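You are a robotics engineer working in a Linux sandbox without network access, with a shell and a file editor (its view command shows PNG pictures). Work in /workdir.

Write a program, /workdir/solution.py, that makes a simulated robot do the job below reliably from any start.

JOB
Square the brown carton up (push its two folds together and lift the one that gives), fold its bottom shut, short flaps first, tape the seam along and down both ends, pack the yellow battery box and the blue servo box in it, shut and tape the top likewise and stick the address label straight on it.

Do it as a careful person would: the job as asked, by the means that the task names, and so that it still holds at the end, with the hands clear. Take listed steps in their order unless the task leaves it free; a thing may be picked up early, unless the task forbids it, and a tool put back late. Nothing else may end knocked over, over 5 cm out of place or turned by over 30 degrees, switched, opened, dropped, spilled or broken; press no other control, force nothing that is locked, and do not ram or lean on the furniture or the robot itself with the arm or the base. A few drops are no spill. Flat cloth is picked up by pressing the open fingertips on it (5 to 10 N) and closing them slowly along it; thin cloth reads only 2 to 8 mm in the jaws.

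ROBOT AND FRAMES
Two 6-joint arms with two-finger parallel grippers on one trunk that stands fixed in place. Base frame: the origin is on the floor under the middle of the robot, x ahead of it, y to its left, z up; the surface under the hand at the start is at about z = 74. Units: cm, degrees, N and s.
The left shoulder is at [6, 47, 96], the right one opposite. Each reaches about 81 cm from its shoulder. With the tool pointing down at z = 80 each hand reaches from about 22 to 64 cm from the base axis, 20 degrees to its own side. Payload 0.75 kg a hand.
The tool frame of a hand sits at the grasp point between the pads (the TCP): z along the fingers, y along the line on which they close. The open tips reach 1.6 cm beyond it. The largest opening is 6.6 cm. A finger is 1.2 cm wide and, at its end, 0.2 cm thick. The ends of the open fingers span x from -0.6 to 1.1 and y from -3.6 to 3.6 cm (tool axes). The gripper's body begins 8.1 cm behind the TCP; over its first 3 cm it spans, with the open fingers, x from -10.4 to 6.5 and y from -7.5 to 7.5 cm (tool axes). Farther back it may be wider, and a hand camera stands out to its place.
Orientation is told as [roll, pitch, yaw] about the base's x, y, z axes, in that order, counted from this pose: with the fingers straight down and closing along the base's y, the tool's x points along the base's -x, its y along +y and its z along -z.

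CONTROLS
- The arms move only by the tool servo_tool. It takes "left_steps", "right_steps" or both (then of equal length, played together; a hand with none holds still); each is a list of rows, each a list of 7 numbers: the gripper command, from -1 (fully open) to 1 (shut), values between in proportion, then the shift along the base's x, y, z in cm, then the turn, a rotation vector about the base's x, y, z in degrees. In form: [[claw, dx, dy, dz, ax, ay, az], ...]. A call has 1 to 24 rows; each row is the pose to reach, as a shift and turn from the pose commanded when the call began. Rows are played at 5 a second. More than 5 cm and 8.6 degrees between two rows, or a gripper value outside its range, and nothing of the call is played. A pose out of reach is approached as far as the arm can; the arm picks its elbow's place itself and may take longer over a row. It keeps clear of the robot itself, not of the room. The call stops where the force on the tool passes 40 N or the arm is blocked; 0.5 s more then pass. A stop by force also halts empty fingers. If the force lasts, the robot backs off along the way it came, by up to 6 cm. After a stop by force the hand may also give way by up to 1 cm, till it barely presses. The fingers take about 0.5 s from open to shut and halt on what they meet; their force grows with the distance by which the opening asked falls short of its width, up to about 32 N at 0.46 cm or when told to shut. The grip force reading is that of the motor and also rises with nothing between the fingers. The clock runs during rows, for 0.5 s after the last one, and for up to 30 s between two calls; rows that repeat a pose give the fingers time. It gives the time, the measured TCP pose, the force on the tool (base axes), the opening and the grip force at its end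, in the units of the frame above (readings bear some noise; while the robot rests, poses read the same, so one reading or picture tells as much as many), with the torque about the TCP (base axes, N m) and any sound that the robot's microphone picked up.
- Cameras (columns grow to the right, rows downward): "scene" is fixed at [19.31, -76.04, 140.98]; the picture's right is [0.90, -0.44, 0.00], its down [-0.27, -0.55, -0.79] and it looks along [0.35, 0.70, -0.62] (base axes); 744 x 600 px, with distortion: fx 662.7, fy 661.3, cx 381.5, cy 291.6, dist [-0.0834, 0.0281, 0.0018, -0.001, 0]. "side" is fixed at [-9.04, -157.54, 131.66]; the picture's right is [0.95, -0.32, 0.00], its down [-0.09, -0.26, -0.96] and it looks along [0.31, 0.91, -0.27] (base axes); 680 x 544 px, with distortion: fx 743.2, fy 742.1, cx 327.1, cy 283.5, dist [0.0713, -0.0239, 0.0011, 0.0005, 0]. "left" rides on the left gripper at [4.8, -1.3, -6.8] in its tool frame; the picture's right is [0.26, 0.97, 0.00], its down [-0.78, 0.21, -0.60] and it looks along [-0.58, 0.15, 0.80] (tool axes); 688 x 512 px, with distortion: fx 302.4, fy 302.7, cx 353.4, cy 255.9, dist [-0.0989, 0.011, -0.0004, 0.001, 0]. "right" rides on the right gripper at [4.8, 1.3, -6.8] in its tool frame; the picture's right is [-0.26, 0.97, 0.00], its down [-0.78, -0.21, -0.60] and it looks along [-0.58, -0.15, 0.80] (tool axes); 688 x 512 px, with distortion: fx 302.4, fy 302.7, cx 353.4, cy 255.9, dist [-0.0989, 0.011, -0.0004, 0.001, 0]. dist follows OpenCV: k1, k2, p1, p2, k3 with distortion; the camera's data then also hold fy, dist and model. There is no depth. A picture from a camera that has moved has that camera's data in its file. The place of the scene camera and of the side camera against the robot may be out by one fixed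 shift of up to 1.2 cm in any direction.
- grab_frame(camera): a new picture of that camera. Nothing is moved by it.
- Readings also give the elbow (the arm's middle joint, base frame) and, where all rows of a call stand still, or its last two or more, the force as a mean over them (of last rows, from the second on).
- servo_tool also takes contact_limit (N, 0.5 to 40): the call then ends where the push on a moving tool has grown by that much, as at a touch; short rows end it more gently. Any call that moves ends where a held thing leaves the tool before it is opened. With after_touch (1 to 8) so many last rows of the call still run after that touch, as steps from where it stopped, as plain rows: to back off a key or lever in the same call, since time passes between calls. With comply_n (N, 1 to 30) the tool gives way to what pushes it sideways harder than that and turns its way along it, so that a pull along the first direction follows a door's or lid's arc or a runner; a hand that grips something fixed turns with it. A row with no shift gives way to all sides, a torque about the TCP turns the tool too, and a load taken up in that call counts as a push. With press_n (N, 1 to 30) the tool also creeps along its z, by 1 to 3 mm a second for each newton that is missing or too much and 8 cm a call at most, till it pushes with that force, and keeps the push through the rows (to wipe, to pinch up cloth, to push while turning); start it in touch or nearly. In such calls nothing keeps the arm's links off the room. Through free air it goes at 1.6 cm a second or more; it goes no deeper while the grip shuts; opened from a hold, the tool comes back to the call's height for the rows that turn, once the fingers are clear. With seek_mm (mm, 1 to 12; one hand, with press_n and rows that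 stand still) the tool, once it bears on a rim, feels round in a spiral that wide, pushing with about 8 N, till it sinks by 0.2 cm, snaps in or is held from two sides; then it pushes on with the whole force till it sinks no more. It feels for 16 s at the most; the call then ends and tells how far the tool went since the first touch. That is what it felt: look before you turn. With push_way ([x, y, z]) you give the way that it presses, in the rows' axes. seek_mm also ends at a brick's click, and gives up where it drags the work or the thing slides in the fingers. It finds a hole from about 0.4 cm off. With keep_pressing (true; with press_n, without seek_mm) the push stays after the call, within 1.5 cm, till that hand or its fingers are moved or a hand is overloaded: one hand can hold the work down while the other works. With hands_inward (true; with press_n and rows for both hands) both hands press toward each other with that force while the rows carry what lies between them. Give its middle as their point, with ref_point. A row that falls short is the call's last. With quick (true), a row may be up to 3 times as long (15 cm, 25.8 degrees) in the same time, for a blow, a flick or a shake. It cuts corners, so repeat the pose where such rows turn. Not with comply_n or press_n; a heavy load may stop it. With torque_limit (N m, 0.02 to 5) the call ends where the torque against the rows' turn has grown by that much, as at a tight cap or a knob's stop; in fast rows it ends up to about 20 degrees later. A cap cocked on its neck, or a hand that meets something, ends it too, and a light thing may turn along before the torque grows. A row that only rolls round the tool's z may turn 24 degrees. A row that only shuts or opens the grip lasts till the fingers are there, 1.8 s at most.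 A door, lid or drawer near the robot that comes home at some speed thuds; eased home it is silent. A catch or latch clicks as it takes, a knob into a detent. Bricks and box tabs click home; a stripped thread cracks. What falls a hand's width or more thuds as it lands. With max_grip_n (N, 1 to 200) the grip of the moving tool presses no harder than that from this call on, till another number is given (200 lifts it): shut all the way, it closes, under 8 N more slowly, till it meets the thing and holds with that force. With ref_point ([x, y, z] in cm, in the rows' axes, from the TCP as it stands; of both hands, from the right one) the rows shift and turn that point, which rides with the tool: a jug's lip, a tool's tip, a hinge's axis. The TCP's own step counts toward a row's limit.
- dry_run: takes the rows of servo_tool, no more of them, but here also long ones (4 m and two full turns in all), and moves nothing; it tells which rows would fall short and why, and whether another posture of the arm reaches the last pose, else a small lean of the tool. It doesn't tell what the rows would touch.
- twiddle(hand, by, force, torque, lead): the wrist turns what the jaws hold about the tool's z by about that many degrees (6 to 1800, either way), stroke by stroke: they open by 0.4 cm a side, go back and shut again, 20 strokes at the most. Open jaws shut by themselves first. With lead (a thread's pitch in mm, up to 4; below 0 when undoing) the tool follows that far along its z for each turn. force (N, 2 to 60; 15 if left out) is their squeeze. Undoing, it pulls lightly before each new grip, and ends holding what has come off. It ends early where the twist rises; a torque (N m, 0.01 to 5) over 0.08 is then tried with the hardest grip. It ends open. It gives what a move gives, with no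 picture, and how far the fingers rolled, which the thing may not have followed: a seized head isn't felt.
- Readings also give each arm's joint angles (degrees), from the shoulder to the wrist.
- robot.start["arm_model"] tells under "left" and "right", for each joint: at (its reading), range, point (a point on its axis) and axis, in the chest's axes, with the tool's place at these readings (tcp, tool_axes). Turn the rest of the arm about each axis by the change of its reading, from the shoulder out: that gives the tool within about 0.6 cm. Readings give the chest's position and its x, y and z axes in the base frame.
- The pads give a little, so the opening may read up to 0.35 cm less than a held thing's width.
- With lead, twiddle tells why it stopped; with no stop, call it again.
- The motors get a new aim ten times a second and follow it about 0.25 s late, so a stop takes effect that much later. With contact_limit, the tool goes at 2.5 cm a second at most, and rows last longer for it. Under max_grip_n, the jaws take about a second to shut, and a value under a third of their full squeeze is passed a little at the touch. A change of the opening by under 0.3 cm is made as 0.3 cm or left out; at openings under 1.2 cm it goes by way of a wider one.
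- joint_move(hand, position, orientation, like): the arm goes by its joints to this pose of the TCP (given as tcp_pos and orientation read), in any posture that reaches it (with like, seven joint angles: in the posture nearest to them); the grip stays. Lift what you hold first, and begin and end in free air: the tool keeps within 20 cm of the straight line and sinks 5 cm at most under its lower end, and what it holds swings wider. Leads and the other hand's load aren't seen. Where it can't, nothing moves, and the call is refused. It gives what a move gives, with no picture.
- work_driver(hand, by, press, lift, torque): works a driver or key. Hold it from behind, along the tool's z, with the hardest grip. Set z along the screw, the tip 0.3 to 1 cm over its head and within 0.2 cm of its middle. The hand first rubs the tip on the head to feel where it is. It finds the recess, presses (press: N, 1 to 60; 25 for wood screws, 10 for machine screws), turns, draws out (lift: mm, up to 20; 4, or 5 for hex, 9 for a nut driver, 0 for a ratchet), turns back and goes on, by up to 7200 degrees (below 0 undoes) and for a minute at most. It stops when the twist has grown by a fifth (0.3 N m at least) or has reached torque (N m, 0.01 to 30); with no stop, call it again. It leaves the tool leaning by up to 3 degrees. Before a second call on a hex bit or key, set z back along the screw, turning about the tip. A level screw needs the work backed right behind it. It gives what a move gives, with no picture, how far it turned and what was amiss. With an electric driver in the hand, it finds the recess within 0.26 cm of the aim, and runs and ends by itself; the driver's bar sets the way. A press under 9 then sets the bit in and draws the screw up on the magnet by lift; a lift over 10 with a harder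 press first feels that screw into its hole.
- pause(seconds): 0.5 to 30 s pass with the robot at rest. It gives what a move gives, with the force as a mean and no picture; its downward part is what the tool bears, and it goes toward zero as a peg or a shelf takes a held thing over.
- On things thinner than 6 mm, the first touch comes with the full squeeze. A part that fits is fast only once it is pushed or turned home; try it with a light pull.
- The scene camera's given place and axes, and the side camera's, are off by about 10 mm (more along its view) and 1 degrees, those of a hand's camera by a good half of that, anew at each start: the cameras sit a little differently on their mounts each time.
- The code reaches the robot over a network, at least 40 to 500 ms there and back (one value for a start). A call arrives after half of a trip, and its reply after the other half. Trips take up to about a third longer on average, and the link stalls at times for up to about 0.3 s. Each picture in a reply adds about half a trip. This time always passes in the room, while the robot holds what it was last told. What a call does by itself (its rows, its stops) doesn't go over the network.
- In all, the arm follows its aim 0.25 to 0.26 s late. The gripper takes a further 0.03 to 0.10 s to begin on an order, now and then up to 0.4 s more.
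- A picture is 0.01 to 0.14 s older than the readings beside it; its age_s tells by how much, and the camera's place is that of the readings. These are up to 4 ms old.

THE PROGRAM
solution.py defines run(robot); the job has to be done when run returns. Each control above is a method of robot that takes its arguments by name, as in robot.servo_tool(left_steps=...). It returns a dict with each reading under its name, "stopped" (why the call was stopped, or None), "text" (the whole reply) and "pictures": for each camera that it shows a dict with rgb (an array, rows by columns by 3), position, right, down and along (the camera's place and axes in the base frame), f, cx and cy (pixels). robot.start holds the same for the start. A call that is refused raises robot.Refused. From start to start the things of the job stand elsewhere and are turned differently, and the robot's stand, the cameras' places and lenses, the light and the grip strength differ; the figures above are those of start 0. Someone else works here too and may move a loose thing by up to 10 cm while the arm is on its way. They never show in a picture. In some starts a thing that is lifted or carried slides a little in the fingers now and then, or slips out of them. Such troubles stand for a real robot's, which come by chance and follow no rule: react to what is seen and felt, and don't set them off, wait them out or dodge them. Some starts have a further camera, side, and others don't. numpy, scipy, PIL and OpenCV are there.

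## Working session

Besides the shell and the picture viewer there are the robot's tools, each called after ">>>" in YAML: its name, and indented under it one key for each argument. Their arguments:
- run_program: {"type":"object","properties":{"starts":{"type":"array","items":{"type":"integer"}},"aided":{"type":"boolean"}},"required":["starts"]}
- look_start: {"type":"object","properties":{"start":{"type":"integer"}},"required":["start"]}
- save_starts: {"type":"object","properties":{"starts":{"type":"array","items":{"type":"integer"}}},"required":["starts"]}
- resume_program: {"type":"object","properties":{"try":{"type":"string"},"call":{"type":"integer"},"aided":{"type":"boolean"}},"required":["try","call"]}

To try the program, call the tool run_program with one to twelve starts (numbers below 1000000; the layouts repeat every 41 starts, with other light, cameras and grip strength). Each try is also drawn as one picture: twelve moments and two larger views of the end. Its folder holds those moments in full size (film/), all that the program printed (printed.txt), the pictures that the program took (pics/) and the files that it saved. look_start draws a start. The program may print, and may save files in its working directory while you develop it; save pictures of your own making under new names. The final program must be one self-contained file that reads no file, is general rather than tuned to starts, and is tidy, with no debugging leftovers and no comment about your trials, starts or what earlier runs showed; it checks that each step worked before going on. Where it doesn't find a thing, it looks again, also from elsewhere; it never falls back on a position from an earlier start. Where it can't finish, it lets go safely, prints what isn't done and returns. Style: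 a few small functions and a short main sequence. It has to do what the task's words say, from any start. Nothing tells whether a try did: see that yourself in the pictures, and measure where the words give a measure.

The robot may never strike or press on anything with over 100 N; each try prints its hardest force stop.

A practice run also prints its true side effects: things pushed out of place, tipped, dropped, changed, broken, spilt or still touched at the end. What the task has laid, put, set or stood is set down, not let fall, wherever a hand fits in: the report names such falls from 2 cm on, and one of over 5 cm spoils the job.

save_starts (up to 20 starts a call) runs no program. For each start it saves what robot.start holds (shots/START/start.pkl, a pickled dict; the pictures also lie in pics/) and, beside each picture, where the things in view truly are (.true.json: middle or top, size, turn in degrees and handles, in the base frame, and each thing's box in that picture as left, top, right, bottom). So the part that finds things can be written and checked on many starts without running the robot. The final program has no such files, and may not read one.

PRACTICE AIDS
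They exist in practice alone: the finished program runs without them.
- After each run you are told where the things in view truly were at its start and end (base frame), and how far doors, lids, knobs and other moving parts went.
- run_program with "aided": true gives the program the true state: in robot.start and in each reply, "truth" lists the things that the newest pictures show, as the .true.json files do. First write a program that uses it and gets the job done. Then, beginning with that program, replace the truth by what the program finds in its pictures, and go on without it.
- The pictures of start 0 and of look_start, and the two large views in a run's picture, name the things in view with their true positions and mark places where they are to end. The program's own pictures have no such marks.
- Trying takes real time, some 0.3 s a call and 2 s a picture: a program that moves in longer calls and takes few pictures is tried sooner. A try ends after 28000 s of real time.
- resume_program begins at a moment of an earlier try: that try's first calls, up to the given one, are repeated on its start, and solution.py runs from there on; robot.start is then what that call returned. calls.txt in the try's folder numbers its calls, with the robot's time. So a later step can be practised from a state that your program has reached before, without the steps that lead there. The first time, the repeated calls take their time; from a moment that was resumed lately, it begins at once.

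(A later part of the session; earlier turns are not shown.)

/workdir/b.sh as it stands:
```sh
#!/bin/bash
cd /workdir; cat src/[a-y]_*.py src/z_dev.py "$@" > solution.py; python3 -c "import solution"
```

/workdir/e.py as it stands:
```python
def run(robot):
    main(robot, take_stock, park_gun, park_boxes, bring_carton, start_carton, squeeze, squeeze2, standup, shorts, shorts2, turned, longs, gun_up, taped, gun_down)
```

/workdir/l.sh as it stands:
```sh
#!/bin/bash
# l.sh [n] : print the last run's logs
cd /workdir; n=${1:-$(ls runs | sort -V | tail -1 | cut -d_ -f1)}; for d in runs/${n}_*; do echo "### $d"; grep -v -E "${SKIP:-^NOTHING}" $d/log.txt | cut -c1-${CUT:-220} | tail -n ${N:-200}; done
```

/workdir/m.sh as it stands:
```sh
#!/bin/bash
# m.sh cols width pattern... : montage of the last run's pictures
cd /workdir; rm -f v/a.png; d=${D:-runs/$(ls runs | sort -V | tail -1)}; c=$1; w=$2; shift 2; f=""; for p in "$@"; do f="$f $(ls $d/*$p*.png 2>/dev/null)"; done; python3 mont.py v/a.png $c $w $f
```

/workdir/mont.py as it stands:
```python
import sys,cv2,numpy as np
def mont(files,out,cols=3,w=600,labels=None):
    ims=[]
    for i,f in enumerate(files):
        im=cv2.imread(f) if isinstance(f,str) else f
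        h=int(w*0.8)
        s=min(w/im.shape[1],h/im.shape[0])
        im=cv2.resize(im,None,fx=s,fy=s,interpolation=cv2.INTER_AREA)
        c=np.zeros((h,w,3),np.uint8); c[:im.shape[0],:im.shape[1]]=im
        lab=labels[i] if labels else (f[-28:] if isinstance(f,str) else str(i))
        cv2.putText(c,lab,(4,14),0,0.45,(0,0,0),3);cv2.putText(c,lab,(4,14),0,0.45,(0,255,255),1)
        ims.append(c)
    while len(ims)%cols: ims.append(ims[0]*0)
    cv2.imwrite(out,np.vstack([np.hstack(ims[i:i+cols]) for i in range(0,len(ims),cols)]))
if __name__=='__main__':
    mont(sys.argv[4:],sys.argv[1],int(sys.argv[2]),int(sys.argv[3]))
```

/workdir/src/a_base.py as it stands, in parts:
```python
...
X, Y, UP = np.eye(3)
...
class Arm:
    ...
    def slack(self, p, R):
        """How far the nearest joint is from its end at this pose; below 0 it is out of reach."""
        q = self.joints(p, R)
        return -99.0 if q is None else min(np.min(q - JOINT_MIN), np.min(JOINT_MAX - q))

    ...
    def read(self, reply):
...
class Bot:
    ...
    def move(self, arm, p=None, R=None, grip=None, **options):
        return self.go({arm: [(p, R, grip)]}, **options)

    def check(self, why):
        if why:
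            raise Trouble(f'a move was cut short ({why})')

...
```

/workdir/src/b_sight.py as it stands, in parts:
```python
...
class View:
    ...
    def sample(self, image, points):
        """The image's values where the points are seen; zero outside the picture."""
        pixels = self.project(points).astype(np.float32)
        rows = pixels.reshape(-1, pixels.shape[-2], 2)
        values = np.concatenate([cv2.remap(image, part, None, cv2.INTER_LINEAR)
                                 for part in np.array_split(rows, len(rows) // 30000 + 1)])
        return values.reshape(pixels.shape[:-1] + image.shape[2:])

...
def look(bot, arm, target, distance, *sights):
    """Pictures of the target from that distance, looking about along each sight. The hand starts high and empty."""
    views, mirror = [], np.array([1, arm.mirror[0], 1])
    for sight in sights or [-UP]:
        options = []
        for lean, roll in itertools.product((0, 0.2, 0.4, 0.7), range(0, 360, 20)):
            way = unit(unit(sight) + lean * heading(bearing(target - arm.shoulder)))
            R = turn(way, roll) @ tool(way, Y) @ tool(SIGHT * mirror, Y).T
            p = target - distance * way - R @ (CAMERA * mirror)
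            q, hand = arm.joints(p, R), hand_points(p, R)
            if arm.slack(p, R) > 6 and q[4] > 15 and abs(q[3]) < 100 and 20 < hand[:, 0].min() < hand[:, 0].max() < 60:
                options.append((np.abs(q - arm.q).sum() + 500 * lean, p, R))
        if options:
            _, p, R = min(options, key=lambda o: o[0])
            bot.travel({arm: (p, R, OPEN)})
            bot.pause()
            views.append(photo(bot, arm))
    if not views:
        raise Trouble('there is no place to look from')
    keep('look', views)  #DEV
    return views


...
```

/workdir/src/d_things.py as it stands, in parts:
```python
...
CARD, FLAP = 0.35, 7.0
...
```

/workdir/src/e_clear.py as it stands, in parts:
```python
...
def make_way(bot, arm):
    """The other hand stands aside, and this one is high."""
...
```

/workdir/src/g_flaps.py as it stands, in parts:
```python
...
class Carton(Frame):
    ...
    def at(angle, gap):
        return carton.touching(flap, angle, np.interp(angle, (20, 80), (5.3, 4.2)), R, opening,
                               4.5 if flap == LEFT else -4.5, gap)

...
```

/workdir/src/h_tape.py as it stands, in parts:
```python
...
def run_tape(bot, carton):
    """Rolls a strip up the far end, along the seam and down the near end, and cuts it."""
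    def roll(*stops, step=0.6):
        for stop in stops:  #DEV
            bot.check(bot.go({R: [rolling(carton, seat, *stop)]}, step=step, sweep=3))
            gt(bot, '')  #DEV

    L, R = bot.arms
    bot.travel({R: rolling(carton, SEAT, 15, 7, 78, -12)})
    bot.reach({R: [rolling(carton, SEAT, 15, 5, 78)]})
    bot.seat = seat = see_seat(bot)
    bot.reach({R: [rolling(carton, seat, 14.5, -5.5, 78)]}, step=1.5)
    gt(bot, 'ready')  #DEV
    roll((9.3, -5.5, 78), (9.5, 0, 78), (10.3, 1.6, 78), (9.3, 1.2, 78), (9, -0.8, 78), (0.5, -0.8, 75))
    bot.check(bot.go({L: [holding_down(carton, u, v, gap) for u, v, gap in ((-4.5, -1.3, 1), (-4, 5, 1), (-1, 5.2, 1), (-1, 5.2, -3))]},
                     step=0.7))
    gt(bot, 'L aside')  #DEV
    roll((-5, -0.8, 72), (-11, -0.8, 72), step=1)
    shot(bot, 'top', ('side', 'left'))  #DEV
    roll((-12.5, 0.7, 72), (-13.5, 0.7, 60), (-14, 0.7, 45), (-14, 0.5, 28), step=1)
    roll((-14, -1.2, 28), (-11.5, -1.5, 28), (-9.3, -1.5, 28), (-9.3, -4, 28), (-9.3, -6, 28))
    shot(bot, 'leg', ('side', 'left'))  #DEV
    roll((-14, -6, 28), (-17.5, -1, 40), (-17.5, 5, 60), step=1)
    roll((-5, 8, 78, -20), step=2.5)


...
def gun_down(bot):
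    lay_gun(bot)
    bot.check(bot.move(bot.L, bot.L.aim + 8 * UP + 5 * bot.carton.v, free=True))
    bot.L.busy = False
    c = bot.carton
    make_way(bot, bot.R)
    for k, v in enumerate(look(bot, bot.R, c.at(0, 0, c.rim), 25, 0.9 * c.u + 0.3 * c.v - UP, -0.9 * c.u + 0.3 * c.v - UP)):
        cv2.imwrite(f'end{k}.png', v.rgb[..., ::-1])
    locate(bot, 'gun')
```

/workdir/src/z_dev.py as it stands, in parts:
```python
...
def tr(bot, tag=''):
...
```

View /workdir/v/a.png

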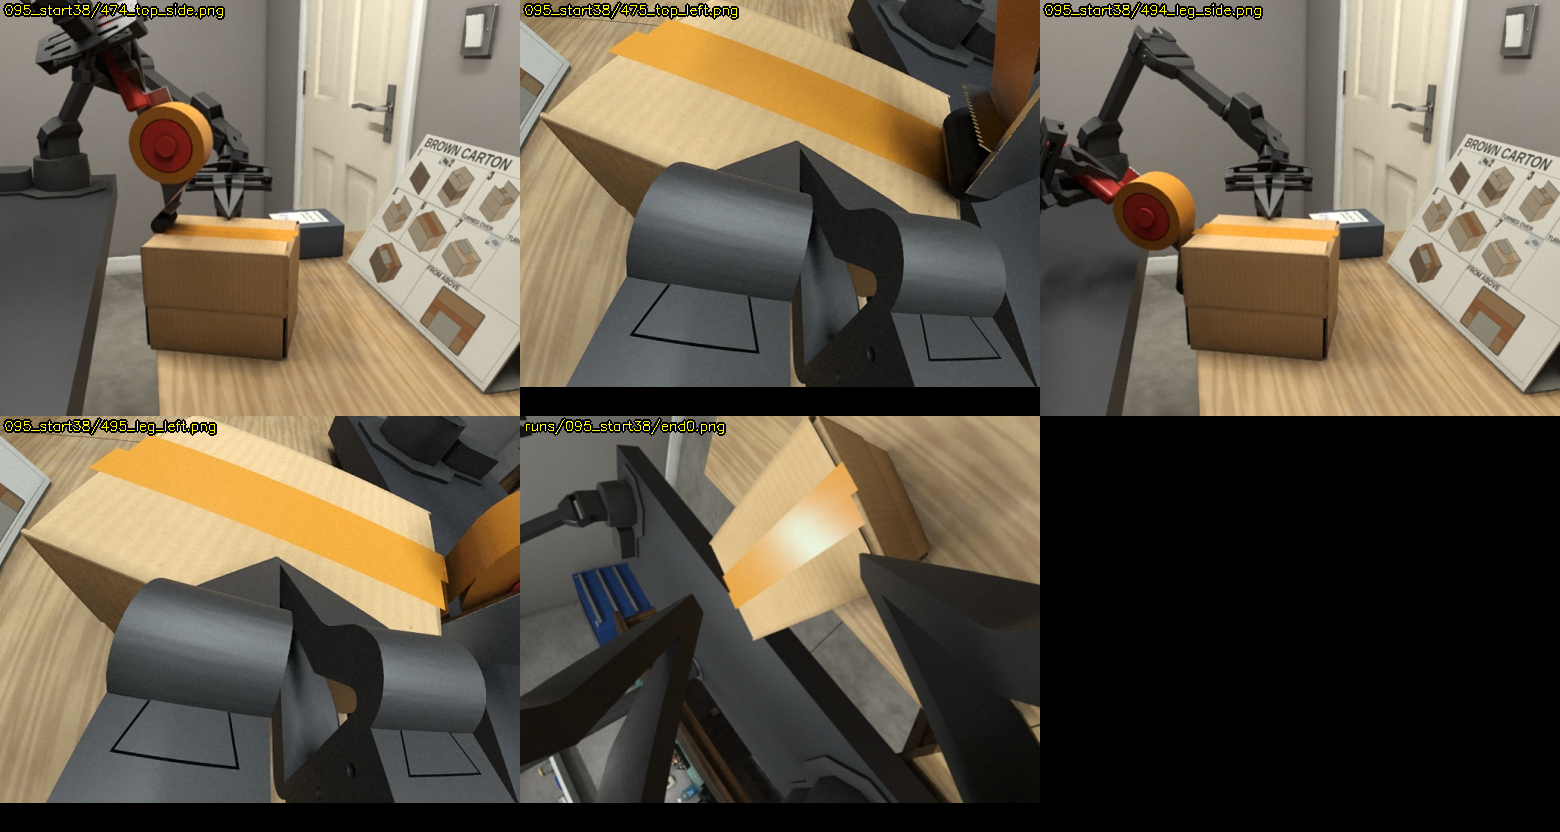

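```bash
cd /workdir; for n in 057 058 063 064; do echo "## $n"; grep -v CKPT runs/${n}_start13/log.txt | cut -c1-190 | head -12; done; sed -n '/^def run(/,$p' runs/058_start13/solution.py | head -24; ls runs/058_start13 runs/060_start13 runs/065_start13/film
```

```text
## 057
[245] low roller al 13.8 side 0.3 up -4.7 (-4.9) F 8.1 7.1 -3.6 w 2.16 carton [ 37.55 -12.    85.6 ] 
[-0.13  0.36 -2.36]
[246] start roller al 14.1 side 0.0 up -3.8 (-4.0) F -0.3 1.5 -8.7 w 2.16 carton [ 37.55 -12.    85.6 ] 
[247] in 12.5 roller al 12.7 side 0.3 up -2.4 (-2.7) F 7.5 6.8 -2.8 w 2.16 carton [ 37.55 -12.    85.6 ] 
[248] in 11.5 roller al 12.3 side 0.3 up -2.2 (-2.6) F 9.4 6.5 -3.4 w 2.16 carton [ 37.55 -12.    85.6 ] 
[249] in 10.8 roller al 12.2 side 0.2 up -2.2 (-2.5) F 11.7 6.9 -3.3 w 2.16 carton [ 37.55 -12.    85.6 ] 
[251] up roller al 11.3 side 0.6 up 1.3 (1.0) F 0.7 -0.2 -8.4 w 2.16 carton [ 37.55 -12.    85.6 ] 
[253] corner roller al 9.7 side 0.6 up 2.9 (2.5) F 8.0 6.4 -0.1 w 2.16 carton [ 37.55 -12.    85.6 ] 
[255] along roller al 2.7 side 0.5 up 3.0 (2.6) F 6.8 7.1 -2.2 w 2.16 carton [ 37.55 -12.    85.6 ] 
 | bbf 90.6 | btf -2.1 | bw 92.8 | fbf 87.1 | ftf 0.1 | lbf 94.1 | lw 87.2 | rbf 99.8 | rtf 1.1 | rw 87.2 || brown carton [40.2, -5.3, 85.6] yaw 161.0 tilt 90 z [81.1, 90.2]
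['brown carton', 'yellow battery box', 'inside', 'blue servo box', 'address label', 'right bottom flap', 'back bottom flap', 'right wall', 'front bottom flap', 'red tape gun', 'back wall', '
## 058
[244] low roller al 13.8 side 1.0 up -5.4 (-5.7) F 2.4 1.7 -1.1 w 2.16 lag [-0.08 -0.12 -0.35] carton [ 37.55 -12.    85.6 ] 
[245] in 12 roller al 12.3 side 0.4 up -7.0 (-7.3) F 9.1 6.9 -4.8 w 2.16 lag [-0.69  0.08  1.29] carton [ 37.55 -12.    85.6 ] 
[246] in 11 roller al 12.1 side 0.2 up -6.8 (-7.1) F 11.2 7.0 -4.6 w 2.16 lag [-0.91  0.34  1.13] carton [ 37.55 -12.    85.6 ] 
[247] in 10 roller al 11.8 side -0.1 up -6.7 (-7.2) F 13.0 6.6 -4.1 w 2.18 lag [-1.2   0.72  1.1 ] carton [ 37.55 -11.95  85.65] 
[248] in 9 roller al 10.9 side 0.3 up -6.7 (-7.3) F 13.2 7.2 -5.1 w 2.21 lag [-1.17  0.53  1.06] carton [ 37.25 -11.3   85.65] 
[249] in 8 roller al 10.2 side 0.5 up -6.6 (-7.1) F 14.4 7.3 -4.8 w 2.24 lag [-1.34  0.57  0.84] carton [ 37.1 -10.9  85.6] 
[251] up -2 roller al 9.9 side 0.2 up -4.7 (-5.4) F 5.5 0.1 -9.2 w 2.26 lag [-0.97  0.45  1.57] carton [ 37.1 -10.9  85.6] ['heard: rip']
[252] up 0 roller al 9.9 side 0.3 up -2.8 (-3.5) F 4.7 0.4 -8.7 w 2.26 lag [-1.06  0.3   1.62] carton [ 37.1 -10.9  85.6] ['heard: rip']
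[253] up 2 roller al 9.9 side 0.4 up -1.0 (-1.6) F 5.3 0.6 -10.8 w 2.26 lag [-1.21  0.24  1.75] carton [ 37.1 -10.9  85.6] ['heard: rip']
[254] up 3 roller al 9.5 side 0.6 up 0.3 (-0.3) F 3.6 0.6 -7.7 w 2.26 lag [-1.02  0.05  1.36] carton [ 37.1 -10.9  85.6] 
[256] corner roller al 9.0 side 0.7 up 1.3 (0.7) F 2.0 -0.3 -7.0 w 2.26 lag [-0.88 -0.1   1.34] carton [ 37.1 -10.9  85.6] 
[258] down 2 roller al 6.9 side 1.2 up 1.1 (0.6) F 6.9 5.1 5.1 w 2.18 lag [-0.68 -0.24 -0.5 ] carton [ 37.1 -10.8  85.6] ['heard: rip']
## 063
[248] (14.5, -3.5) roller al 14.3 side 0.2 up -4.6 (-4.8) F 2.6 0.6 -0.5 w 2.16 q [ 25.  10.  91.  47.  42. -79.] carton [ 37.55 -12.    85.6 ] 
[248]  [ 50.48 -15.84 106.68] [ 2.6 -0.3 -0.5] [0.   0.28 0.17] 2.16 ([52.8, -17.1, 100.8], -11.0, 91, [84.5, 117.1])  
[249] (12, -3.5) roller al 12.3 side -0.3 up -6.6 (-6.7) F 10.2 8.0 -3.1 w 2.16 q [ 27.   9.  95.  45.  39. -77.] carton [ 37.55 -12.    85.6 ] 
[250] (11, -3.5) roller al 12.1 side -0.5 up -6.4 (-6.6) F 11.3 7.4 -3.5 w 2.16 q [ 28.   8.  97.  45.  38. -78.] carton [ 37.55 -12.    85.6 ] 
[251] (10.3, -3.5) roller al 12.0 side -0.6 up -6.3 (-6.6) F 13.2 6.6 -4.7 w 2.16 q [ 28.   7.  98.  44.  37. -77.] carton [ 37.55 -12.    85.6 ] 
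[252] (10.3, -1.5) roller al 11.8 side -0.9 up -5.1 (-5.4) F 5.1 1.2 -10.0 w 2.18 q [ 29.   6.  96.  41.  39. -74.] carton [ 37.55 -12.    85.6 ] 
[253] (10.3, 2.5) roller al 11.7 side -0.6 up -1.1 (-1.4) F 4.3 0.6 -9.5 w 2.18 q [ 29.   6.  89.  36.  45. -66.] carton [ 37.55 -12.    85.6 ] ['heard: rip']
[254] (7.5, 2) roller al 10.3 side -0.4 up 0.2 (-0.2) F 12.3 6.9 2.2 w 2.26 q [ 32.   2.  93.  34.  42. -64.] carton [ 37.55 -11.95  85.6 ] ['heard: rip']
[255] (1, 1.5, 65) roller al 2.7 side 0.5 up 0.8 (0.6) F 3.3 6.6 4.2 w 2.37 q [ 54. -10. 109.  -2.  25. -30.] carton [ 37.2  -11.75  85.6 ] ['heard: rip, rip']
L aside | bbf 90.9 | bw 90.3 | fbf 89.2 | ftf 0.1 | lbf 97.7 | ltf 8.1 | lw 89.7 | rbf 98.8 | rtf 1.1 | rw 89.7 || brown carton [39.5, -4.9, 85.6] yaw 162.0 tilt 90 z [81.1, 90.2]
[267] (-4, 1.5, 45) roller al -3.2 side 0.5 up 1.4 (0.9) F 1.8 0.8 -0.4 w 2.16 q [ 83. -11. 119. -72.  37.  35.] carton [ 37.2  -11.75  85.6 ] 
[268] (-9, 1.5, 30) roller al -7.9 side -0.3 up 1.6 (1.1) F 4.2 -5.5 -4.3 w 2.16 q [102.   1. 119. -86.  59.  48.] carton [ 37.2  -11.75  85.6 ] ['heard: snap']
## 064
[248] (14.5, -3.5) roller al 14.5 side 0.1 up -4.6 (-4.8) F 1.8 0.3 0.1 w 2.16 q [ 25.  10.  91.  46.  41. -78.] carton [ 37.55 -12.    85.6 ] 
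[249] (10, -3.5) roller al 11.9 side -0.7 up -6.3 (-6.5) F 13.6 6.9 -4.1 w 2.18 q [ 29.   7.  98.  44.  36. -77.] carton [ 37.55 -12.    85.65] 
[250] (8, 4) roller al 8.4 side 0.4 up 1.3 (1.1) F 7.3 7.3 1.2 w 2.16 q [ 32.   3.  88.  33.  46. -59.] carton [ 37.55 -11.95  85.6 ] ['heard: rip, rip']
[251] (7, 1.5) roller al 8.0 side 0.6 up 1.0 (0.7) F 5.8 4.4 8.9 w 2.16 q [ 33.  -0.  94.  35.  41. -62.] carton [ 37.6 -11.9  85.6] ['heard: rip']
[252] (1, 0.7, 70) roller al 2.8 side 0.8 up 1.1 (0.6) F 4.5 5.4 9.9 w 2.16 q [ 49. -10. 107.  12.  27. -43.] carton [ 37.6 -11.9  85.6] ['heard: rip, rip']
L aside | bbf 90.7 | bw 92.8 | fbf 90.0 | ftf 0.6 | lbf 94.1 | ltf 8.1 | lw 87.2 | rbf 100.6 | rtf 1.1 | rw 87.2 || brown carton [40.2, -5.2, 85.6] yaw 161.0 tilt 90 z [81.1, 90.2]
[263] (-4, 0, 55) roller al -2.7 side 0.7 up 0.9 (0.5) F 1.4 2.0 2.5 w 2.21 q [ 74. -13. 117. -55.  28.  21.] carton [ 37.55 -11.9   85.6 ] ['heard: rip, rip']
[264] (-9, 0, 46) roller al -7.9 side 0.4 up 0.9 (0.4) F 1.4 -1.7 0.6 w 2.18 q [ 92.  -8. 118. -74.  44.  41.] carton [ 37.55 -11.9   85.6 ] 
[265] (-12, 0, 46) roller al -10.6 side 0.2 up 0.8 (0.4) F 3.9 -5.9 -2.4 w 2.18 q [ 97.  -6. 117. -74.  50.  43.] carton [ 37.55 -11.9   85.6 ] ['heard: snap, rip']
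[266] (-15, 0, 46) roller al -14.0 side -0.0 up -0.0 (-0.6) F 4.8 -6.0 -5.1 w 2.16 q [102.  -3. 114. -73.  54.  45.] carton [ 37.55 -11.9   85.6 ] 
[268] (-15, -5.5, 46) roller al -14.2 side 0.1 up -5.1 (-5.7) F -0.3 -0.5 -1.5 w 2.16 q [102.   1. 119. -80.  52.  58.] carton [ 37.55 -11.9   85.6 ] 
[269] (-13, -5.5, 46) roller al -12.5 side -0.1 up -6.1 (-6.7) F -4.2 7.0 -5.7 w 2.16 q [ 99.   1. 122. -82.  49.  59.] carton [ 37.55 -11.9   85.6 ] 
def run(robot):
    b = Bot(robot); L, R = b.L, b.R
    restore(b, '056_start13/ck_c.pkl'); b.grab('side'); b.pause()
    c, u, w = body(b); u = -u; w = np.cross(UP, u); psi = np.degrees(np.arctan2(u[1], u[0])); top = c + 4.9 * UP
    off = np.zeros(3)
    def at(al, up, phi=78, side=0):
        G = gun_R(psi, phi); return top + al * u + up * UP + side * w + G @ (GRIP - ROLLER) - off, G @ GR
    def rep(tag):
        p, z = troller(b); d = p - top; print(f'[{b.calls}] {tag} roller al {d @ u:.1f} side {d @ w:.1f} up {d[2]:.1f} ({z + 1.2 - top[2]:.1f}) F {R.force @ u:.1f} {R.force @ w:.1f} {R.force[2]:.1f} w {R.width} lag {R.aim_p - R.p} carton {body(b)[0]}', extra(b))
    go = lambda *p, **k: b.go({R: list(p)}, lead=False, **k)
    go(at(14, -4.5), step=1.5); rep('low')
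    for al in (12, 11, 10, 9, 8):
        go(at(al, -4.5), step=0.5); rep(f'in {al}')
    snap(b, 'a', ['side'])
    for up in (-2, 0, 2, 3):
        go(at(8, up), step=0.5); rep(f'up {up}')
    snap(b, 'b', ['side'])
    go(at(8, 4), step=0.5); rep('corner'); snap(b, 'c', ['side'])
    for up in (2, 1, 0):
        go(at(6, up), step=0.5); rep(f'down {up}')
    go(at(0, 0), step=0.5); rep('along'); snap(b, 'd', ['side', 'left', 'scene']); b.pause(); tr(b); print(list(truth(b).keys()))
    ckpt(b, 'b', off=off, top=top, u=u)
runs/058_start13:
a_side.pkl
a_side.png
b_side.pkl
b_side.png
c_side.pkl
c_side.png
calls.txt
ck_b.pkl
d_left.pkl
d_left.png
d_scene.pkl
d_scene.png
d_side.pkl
d_side.png
film
film.png
log.txt
pics
printed.txt
solution.py

runs/060_start13:
a_scene.pkl
a_scene.png
a_side.pkl
a_side.png
b_side.pkl
b_side.png
c_right.pkl
c_right.png
calls.txt
ck_a.pkl
d_right.pkl
d_right.png
e_scene.pkl
e_scene.png
film
film.png
log.txt
pics
printed.txt
solution.py

runs/065_start13/film:
00_532s.png
01_532s.png
02_561s.png
03_561s.png
04_561s.png
05_591s.png
06_591s.png
07_623s.png
08_623s.png
09_623s.png
10_623s.png
11_623s.png
```

```bash
cd /workdir; python3 - <<'E'
s=open('src/h_tape.py').read()
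s=s.replace('''    roll((9.3, -5.5, 78), (9.5, 0, 78), (10.3, 1.6, 78), (9.3, 1.2, 78), (9, -0.8, 78), (0.5, -0.8, 75))
''','''    bot.check(bot.move(L, L.aim - 1.2 * UP)); tr(bot, 'L harder')
    roll((8.3, -5.5, 78), (8.3, -3.5, 78), (8.3, -1.5, 78), (8.6, 0.3, 78), (9.6, 1.6, 78), (9, 1, 78), (9, -1, 78), (0.5, -1, 75))
''')
s=s.replace("0.9 * c.u + 0.3 * c.v - UP, -0.9 * c.u + 0.3 * c.v - UP","1.1 * c.u + 0.4 * c.v - UP, -1.1 * c.u + 0.4 * c.v - UP")
open('src/h_tape.py','w').write(s)
s=open('src/b_sight.py').read()
s=s.replace("""            if arm.slack(p, R) > 6 and q[4] > 15 and abs(q[3]) < 100 and 20 < hand[:, 0].min() < hand[:, 0].max() < 60:
""","""            free = np.all((hand[:, 0] < 60) & ((hand[:, 0] > 20) | (hand[:, 2] > 93)))
            if free and arm.slack(p, R) > 6 and q[4] > 15 and abs(q[3]) < 100:
""")
open('src/b_sight.py','w').write(s)
E
./b.sh e.py
```

```text
(no output)
```

>>> resume_program:
  try: "095_start38"
  call: 446
  aided: true

```text
start 38: the program ran to its end; ended at 1102 s after 93 calls; force stops 0; side effects: none; picture: runs/096_start38/film.png
truly, at the start (base frame, cm): brown carton middle [39.0, 0.8, 74.2], turned -100.0 degrees; yellow battery box middle [49.6, 15.2, 75.7], turned -89.0 degrees; brown carton inside top [35.1, 1.5, 81.3], turned -100.0 degrees; blue servo box middle [59.3, -1.3, 75.4], turned 58.0 degrees; address label middle [58.0, 18.0, 81.5], turned -90.0 degrees; brown carton back wall middle [36.6, -13.0, 75.1], turned to 178.0 degrees (shut 90.0, open 0.0); brown carton back bottom flap middle [28.6, -11.6, 75.1], turned to 0.0 degrees (shut 90.0, open 0.0); brown carton right wall middle [36.0, -16.0, 74.4], turned to 2.0 degrees (shut 90.0, open 0.0); brown carton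 right bottom flap middle [28.4, -14.6, 74.4], turned to -0.0 degrees (shut 90.0, open 0.0); brown carton back top flap middle [44.6, -14.4, 75.1], turned to 0.0 degrees (shut 90.0, open 0.0); brown carton right top flap middle [43.7, -17.3, 74.4], turned to -0.0 degrees (shut 90.0, open 0.0); brown carton front bottom flap middle [31.0, 2.2, 74.2], turned to 0.0 degrees (shut 90.0, open 0.0); brown carton left wall middle [39.5, 3.7, 74.8], turned to 2.0 degrees (shut 90.0, open 0.0); brown carton left bottom flap middle [31.9, 5.1, 74.8], turned to 0.0 degrees (shut 90.0, open 0.0); brown carton front top flap middle [47.0, -0.6, 74.2], turned to 0.0 degrees (shut 90.0, open 0.0); brown carton left top flap middle [47.2, 2.4, 74.8], turned to 0.0 degrees (shut 90.0, open 0.0)
truly, at the end (base frame, cm): brown carton middle [34.2, -18.7, 85.6], turned -20.0 degrees; yellow battery box middle [46.9, -43.2, 75.7], turned 179.0 degrees; brown carton inside top [36.7, -11.9, 89.6], turned -20.0 degrees; blue servo box middle [34.3, -43.3, 75.4], turned 180.0 degrees; address label middle [58.0, 18.0, 81.5], turned -90.0 degrees; red tape gun middle [45.3, -58.7, 76.9], turned 0.0 degrees
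truly, parts that move: brown carton back wall turns from 90 (shut) to 0 (open) degrees: 178 at the start, 92.7 to 178 on the way, 92.7 at the end; brown carton back bottom flap turns from 90 (shut) to 0 (open) degrees: 0 at the start, 0 to 90.6 on the way, 90.5 at the end; brown carton right wall turns from 90 (shut) to 0 (open) degrees: 2 at the start, 2 to 87.3 on the way, 87.3 at the end; brown carton right bottom flap turns from 90 (shut) to 0 (open) degrees: -0 at the start, -0 to 102.8 on the way, 97 at the end; brown carton back top flap turns from 90 (shut) to 0 (open) degrees: 0 at the start, -3 to 0.3 on the way, 0.1 at the end; brown carton right top flap turns from 90 (shut) to 0 (open) degrees: -0 at the start, -0 to -0 on the way, 0 at the end; brown carton front bottom flap turns from 90 (shut) to 0 (open) degrees: 0 at the start, 0 to 90.9 on the way, 90.6 at the end; brown carton left wall turns from 90 (shut) to 0 (open) degrees: 2 at the start, 2 to 87.3 on the way, 87.3 at the end
```

```bash
cd /workdir; SKIP='fits' ./l.sh | cut -c1-150 | head -34; ./m.sh 2 640 end fail
```

```text
### runs/096_start38
from /workdir/runs/095_start38/01_ck_gun_up_T949.2.pk 949.2 0.0
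== taped
   seat [46.73 -4.44  0.04  0.15  0.22] 1.04
[455] ready aim(14.5 -0.0 -5.5) hand(14.5 0.2 -5.5) true(14.6 0.4 -5.4) rot(-1 -0 0) F(-5 -7 -7) w 2.17 q(27 40 -53) C(-0.0 0.0) -0 89 -2 91 4
[456] L harder L(-4.4 -1.5 16.4) lag(-0.3 0.6 -3.6) F(-5 4 18) bbf=89 btf=-3 fbf=91 ftf=5 lbf=104 lw=87 rbf=102 C(34.2 -18.8 85.6) -21 t90
[458]  aim(8.3 0.0 -5.5) hand(10.7 -0.9 -5.6) true(11.7 -0.3 -5.6) rot(2 1 3) F(13 9 -3) w 2.2 q(20 35 -45) C(-0.1 -0.1) 1 89 -3 91 6
    ![459]  heard: rip
[460]  aim(8.3 0.0 -3.5) hand(10.3 -0.9 -3.7) true(11.6 -0.1 -3.6) rot(3 0 4) F(6 2 -9) w 2.2 q(17 39 -43) C(-0.2 -0.2) 1 89 -3 91 6
    ![461]  heard: rip
[462]  aim(8.3 0.0 -1.5) hand(10.3 -0.9 -1.7) true(11.5 -0.1 -1.7) rot(3 1 4) F(6 1 -10) w 2.2 q(16 43 -41) C(-0.2 -0.2) 1 89 -3 91 6
[464]  aim(8.6 -0.0 0.3) hand(9.9 -0.5 0.2) true(11.2 0.3 0.2) rot(4 1 4) F(1 -1 -8) w 2.2 q(16 46 -40) C(-0.2 -0.2) 1 89 -3 91 6
[466]  aim(9.6 0.0 1.6) hand(9.8 -0.2 1.7) true(10.2 0.5 1.6) rot(3 1 1) F(-7 -6 -8) w 2.17 q(17 50 -39) C(-0.2 -0.2) 1 89 -3 91 6
    ![467]  heard: rip
[468]  aim(9.0 0.0 1.0) hand(9.4 -0.0 1.3) true(9.7 0.6 1.1) rot(3 0 1) F(6 9 2) w 2.17 q(17 48 -38) C(-0.1 0.0) 1 90 -2 91 5
[470]  aim(9.0 0.0 -1.0) hand(9.7 0.8 1.1) true(9.9 1.0 1.0) rot(4 -1 1) F(3 6 13) w 2.17 q(18 44 -40) C(-0.1 0.3) 1 91 0 91 3
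    ![471]  heard: rip, rip
[472]  aim(0.5 -0.0 -1.0) hand(1.7 0.6 1.1) true(2.0 0.4 1.0) rot(3 -2 1) F(3 5 6) w 2.17 q(-1 38 -19) C(-0.2 0.2) 1 90 -0 91 3
[475] L aside aim(0.5 -0.0 -1.0) hand(1.6 0.5 1.1) true(1.9 0.4 1.0) rot(3 -2 1) F(3 4 4) w 2.17 q(-1 38 -19) C(-0.2 0.2) 1 90 -0 91 3
    ![476]  heard: rip
[477]  aim(-5.0 0.0 -0.8) hand(-3.7 0.3 1.1) true(-3.6 0.2 1.0) rot(4 -2 1) F(3 6 7) w 2.17 q(-19 39 2) C(-0.1 0.2) 1 90 -0 91 3
    ![478]  heard: rip, rip
[479]  aim(-11.0 0.0 -0.8) hand(-9.7 0.2 1.1) true(-9.6 0.1 1.0) rot(4 -2 1) F(2 -5 2) w 2.17 q(-30 44 17) C(-0.1 0.2) 1 90 0 91 3
[483]  aim(-12.5 0.0 0.7) hand(-12.1 -0.2 1.1) true(-12.2 -0.5 1.0) rot(2 -2 0) F(1 -7 -8) w 2.15 q(-30 48 20) C(-0.1 0.2) 1 90 0 91 3
[485]  aim(-13.5 0.0 0.7) hand(-13.2 -0.3 0.9) true(-13.1 -0.4 0.9) rot(3 -2 1) F(3 -6 -6) w 2.15 q(-49 56 35) C(-0.1 0.2) 1 90 0 91 3
[487]  aim(-14.0 -0.0 0.7) hand(-13.8 -0.2 0.8) true(-13.9 -0.4 0.6) rot(3 -2 0) F(5 -5 -6) w 2.15 q(-65 66 45) C(-0.1 0.2) 1 90 0 91 3
[489]  aim(-14.0 0.0 0.5) hand(-13.8 -0.1 0.6) true(-13.9 -0.2 0.4) rot(3 -2 0) F(3 -4 -3) w 2.15 q(-77 77 51) C(-0.1 0.2) 1 90 0 91 3
[491]  aim(-14.0 0.0 -1.2) hand(-13.7 -0.2 -1.1) true(-13.7 -0.3 -1.3) rot(3 -2 0) F(-1 0 -1) w 2.15 q(-77 77 53) C(-0.1 0.2) 1 90 0 91 3
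[493]  aim(-11.5 0.0 -1.5) hand(-11.5 0.0 -1.7) true(-11.7 -0.3 -2.3) rot(4 -3 -1) F(-8 6 -7) w 2.15 q(-79 74 56) C(-0.1 0.2) 1 90 0 91 3
    ![494]  heard: rip
[495]  aim(-9.3 0.0 -1.5) hand(-9.9 0.2 -1.9) true(-11.7 -1.2 -3.9) rot(8 -7 -6) F(-11 6 -7) w 2.32 q(-81 71 57) C(-0.1 0.2) 1 90 0 91 3
[497]  aim(-9.3 0.0 -4.0) hand(-9.9 0.1 -4.2) true(-11.8 -1.4 -6.4) rot(9 -8 -7) F(-5 -1 0) w 2.32 q(-82 70 62) C(-0.1 0.2) 1 90 0 91 3
[499]  aim(-9.3 0.0 -6.0) hand(-9.8 0.1 -6.2) true(-12.0 -1.4 -8.5) rot(10 -8 -7) F(-5 -1 -1) w 2.32 q(-84 70 65) C(-0.1 0.2) 1 90 0 91 3
[503]  aim(-14.0 0.0 -6.0) hand(-13.6 -0.0 -5.8) true(-15.7 -1.7 -8.1) rot(9 -9 -7) F(6 -4 -3) w 2.32 q(-80 75 62) C(-0.1 0.2) 1 90 0 91 3
```

View /workdir/v/a.png

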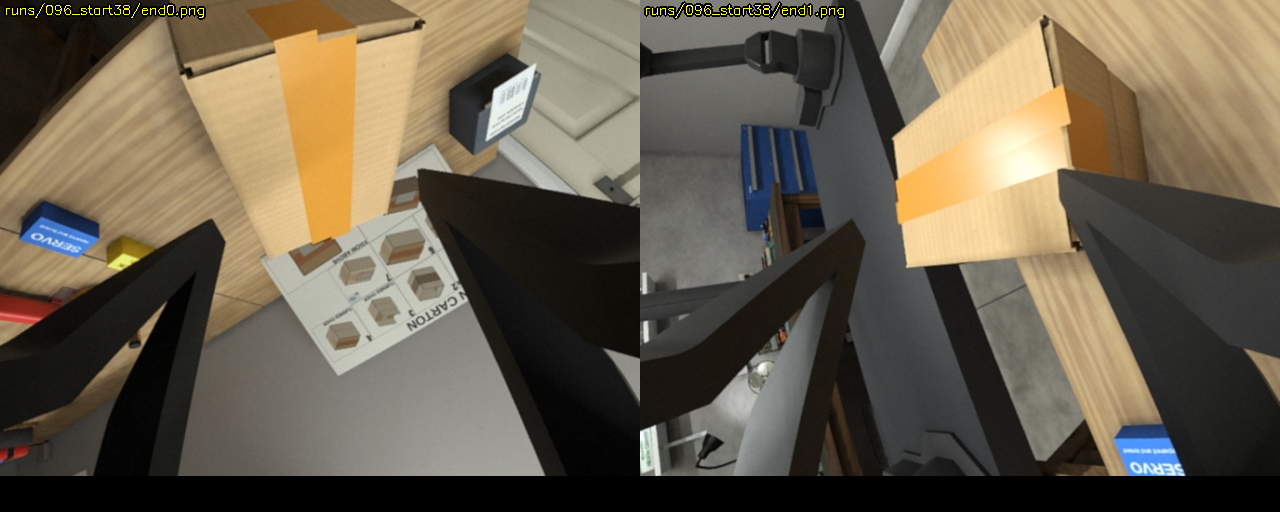

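```bash
cd /workdir; grep CKPT runs/096_start38/log.txt; cat >> src/h_tape.py <<'E'


def see_tape(bot, carton):
    """Looks at both ends of the strip."""
    make_way(bot, bot.R)
    out = []
    for end in (1, -1):
        view, = look(bot, bot.R, carton.at(10 * end, 0, carton.rim - 1), 21, -1.2 * end * carton.u + 0.3 * carton.v - UP)
        s, v = np.meshgrid(np.arange(-2, 20, 0.04), np.arange(-7, 7, 0.04))
        points = (carton.at(0, 0, carton.rim + CARD) + end * np.minimum(s, 10.35)[..., None] * carton.u
                  + v[..., None] * carton.v - np.maximum(s - 10.35, 0)[..., None] * UP)
        out.append(view.sample(view.rgb, points)[::-1, ::end])
        cv2.imwrite(f'tape_view{end}.png', view.rgb[..., ::-1])
    im = np.hstack(out[::-1])[..., ::-1].copy()
    for k in range(0, 10): im[:12, [int((19.98 - 10.35 - k) / .04), -int((19.98 - 10.35 - k) / .04)]] = 255
    cv2.imwrite('tape_flat.png', im)


def checked(bot):
    see_tape(bot, bot.carton)
E
sed -i 's/gun_down)/gun_down, checked)/' e.py; ./b.sh e.py
```

```text
CKPT taped call 510 time 1025.9
CKPT gun_down call 539 time 1102.4
```

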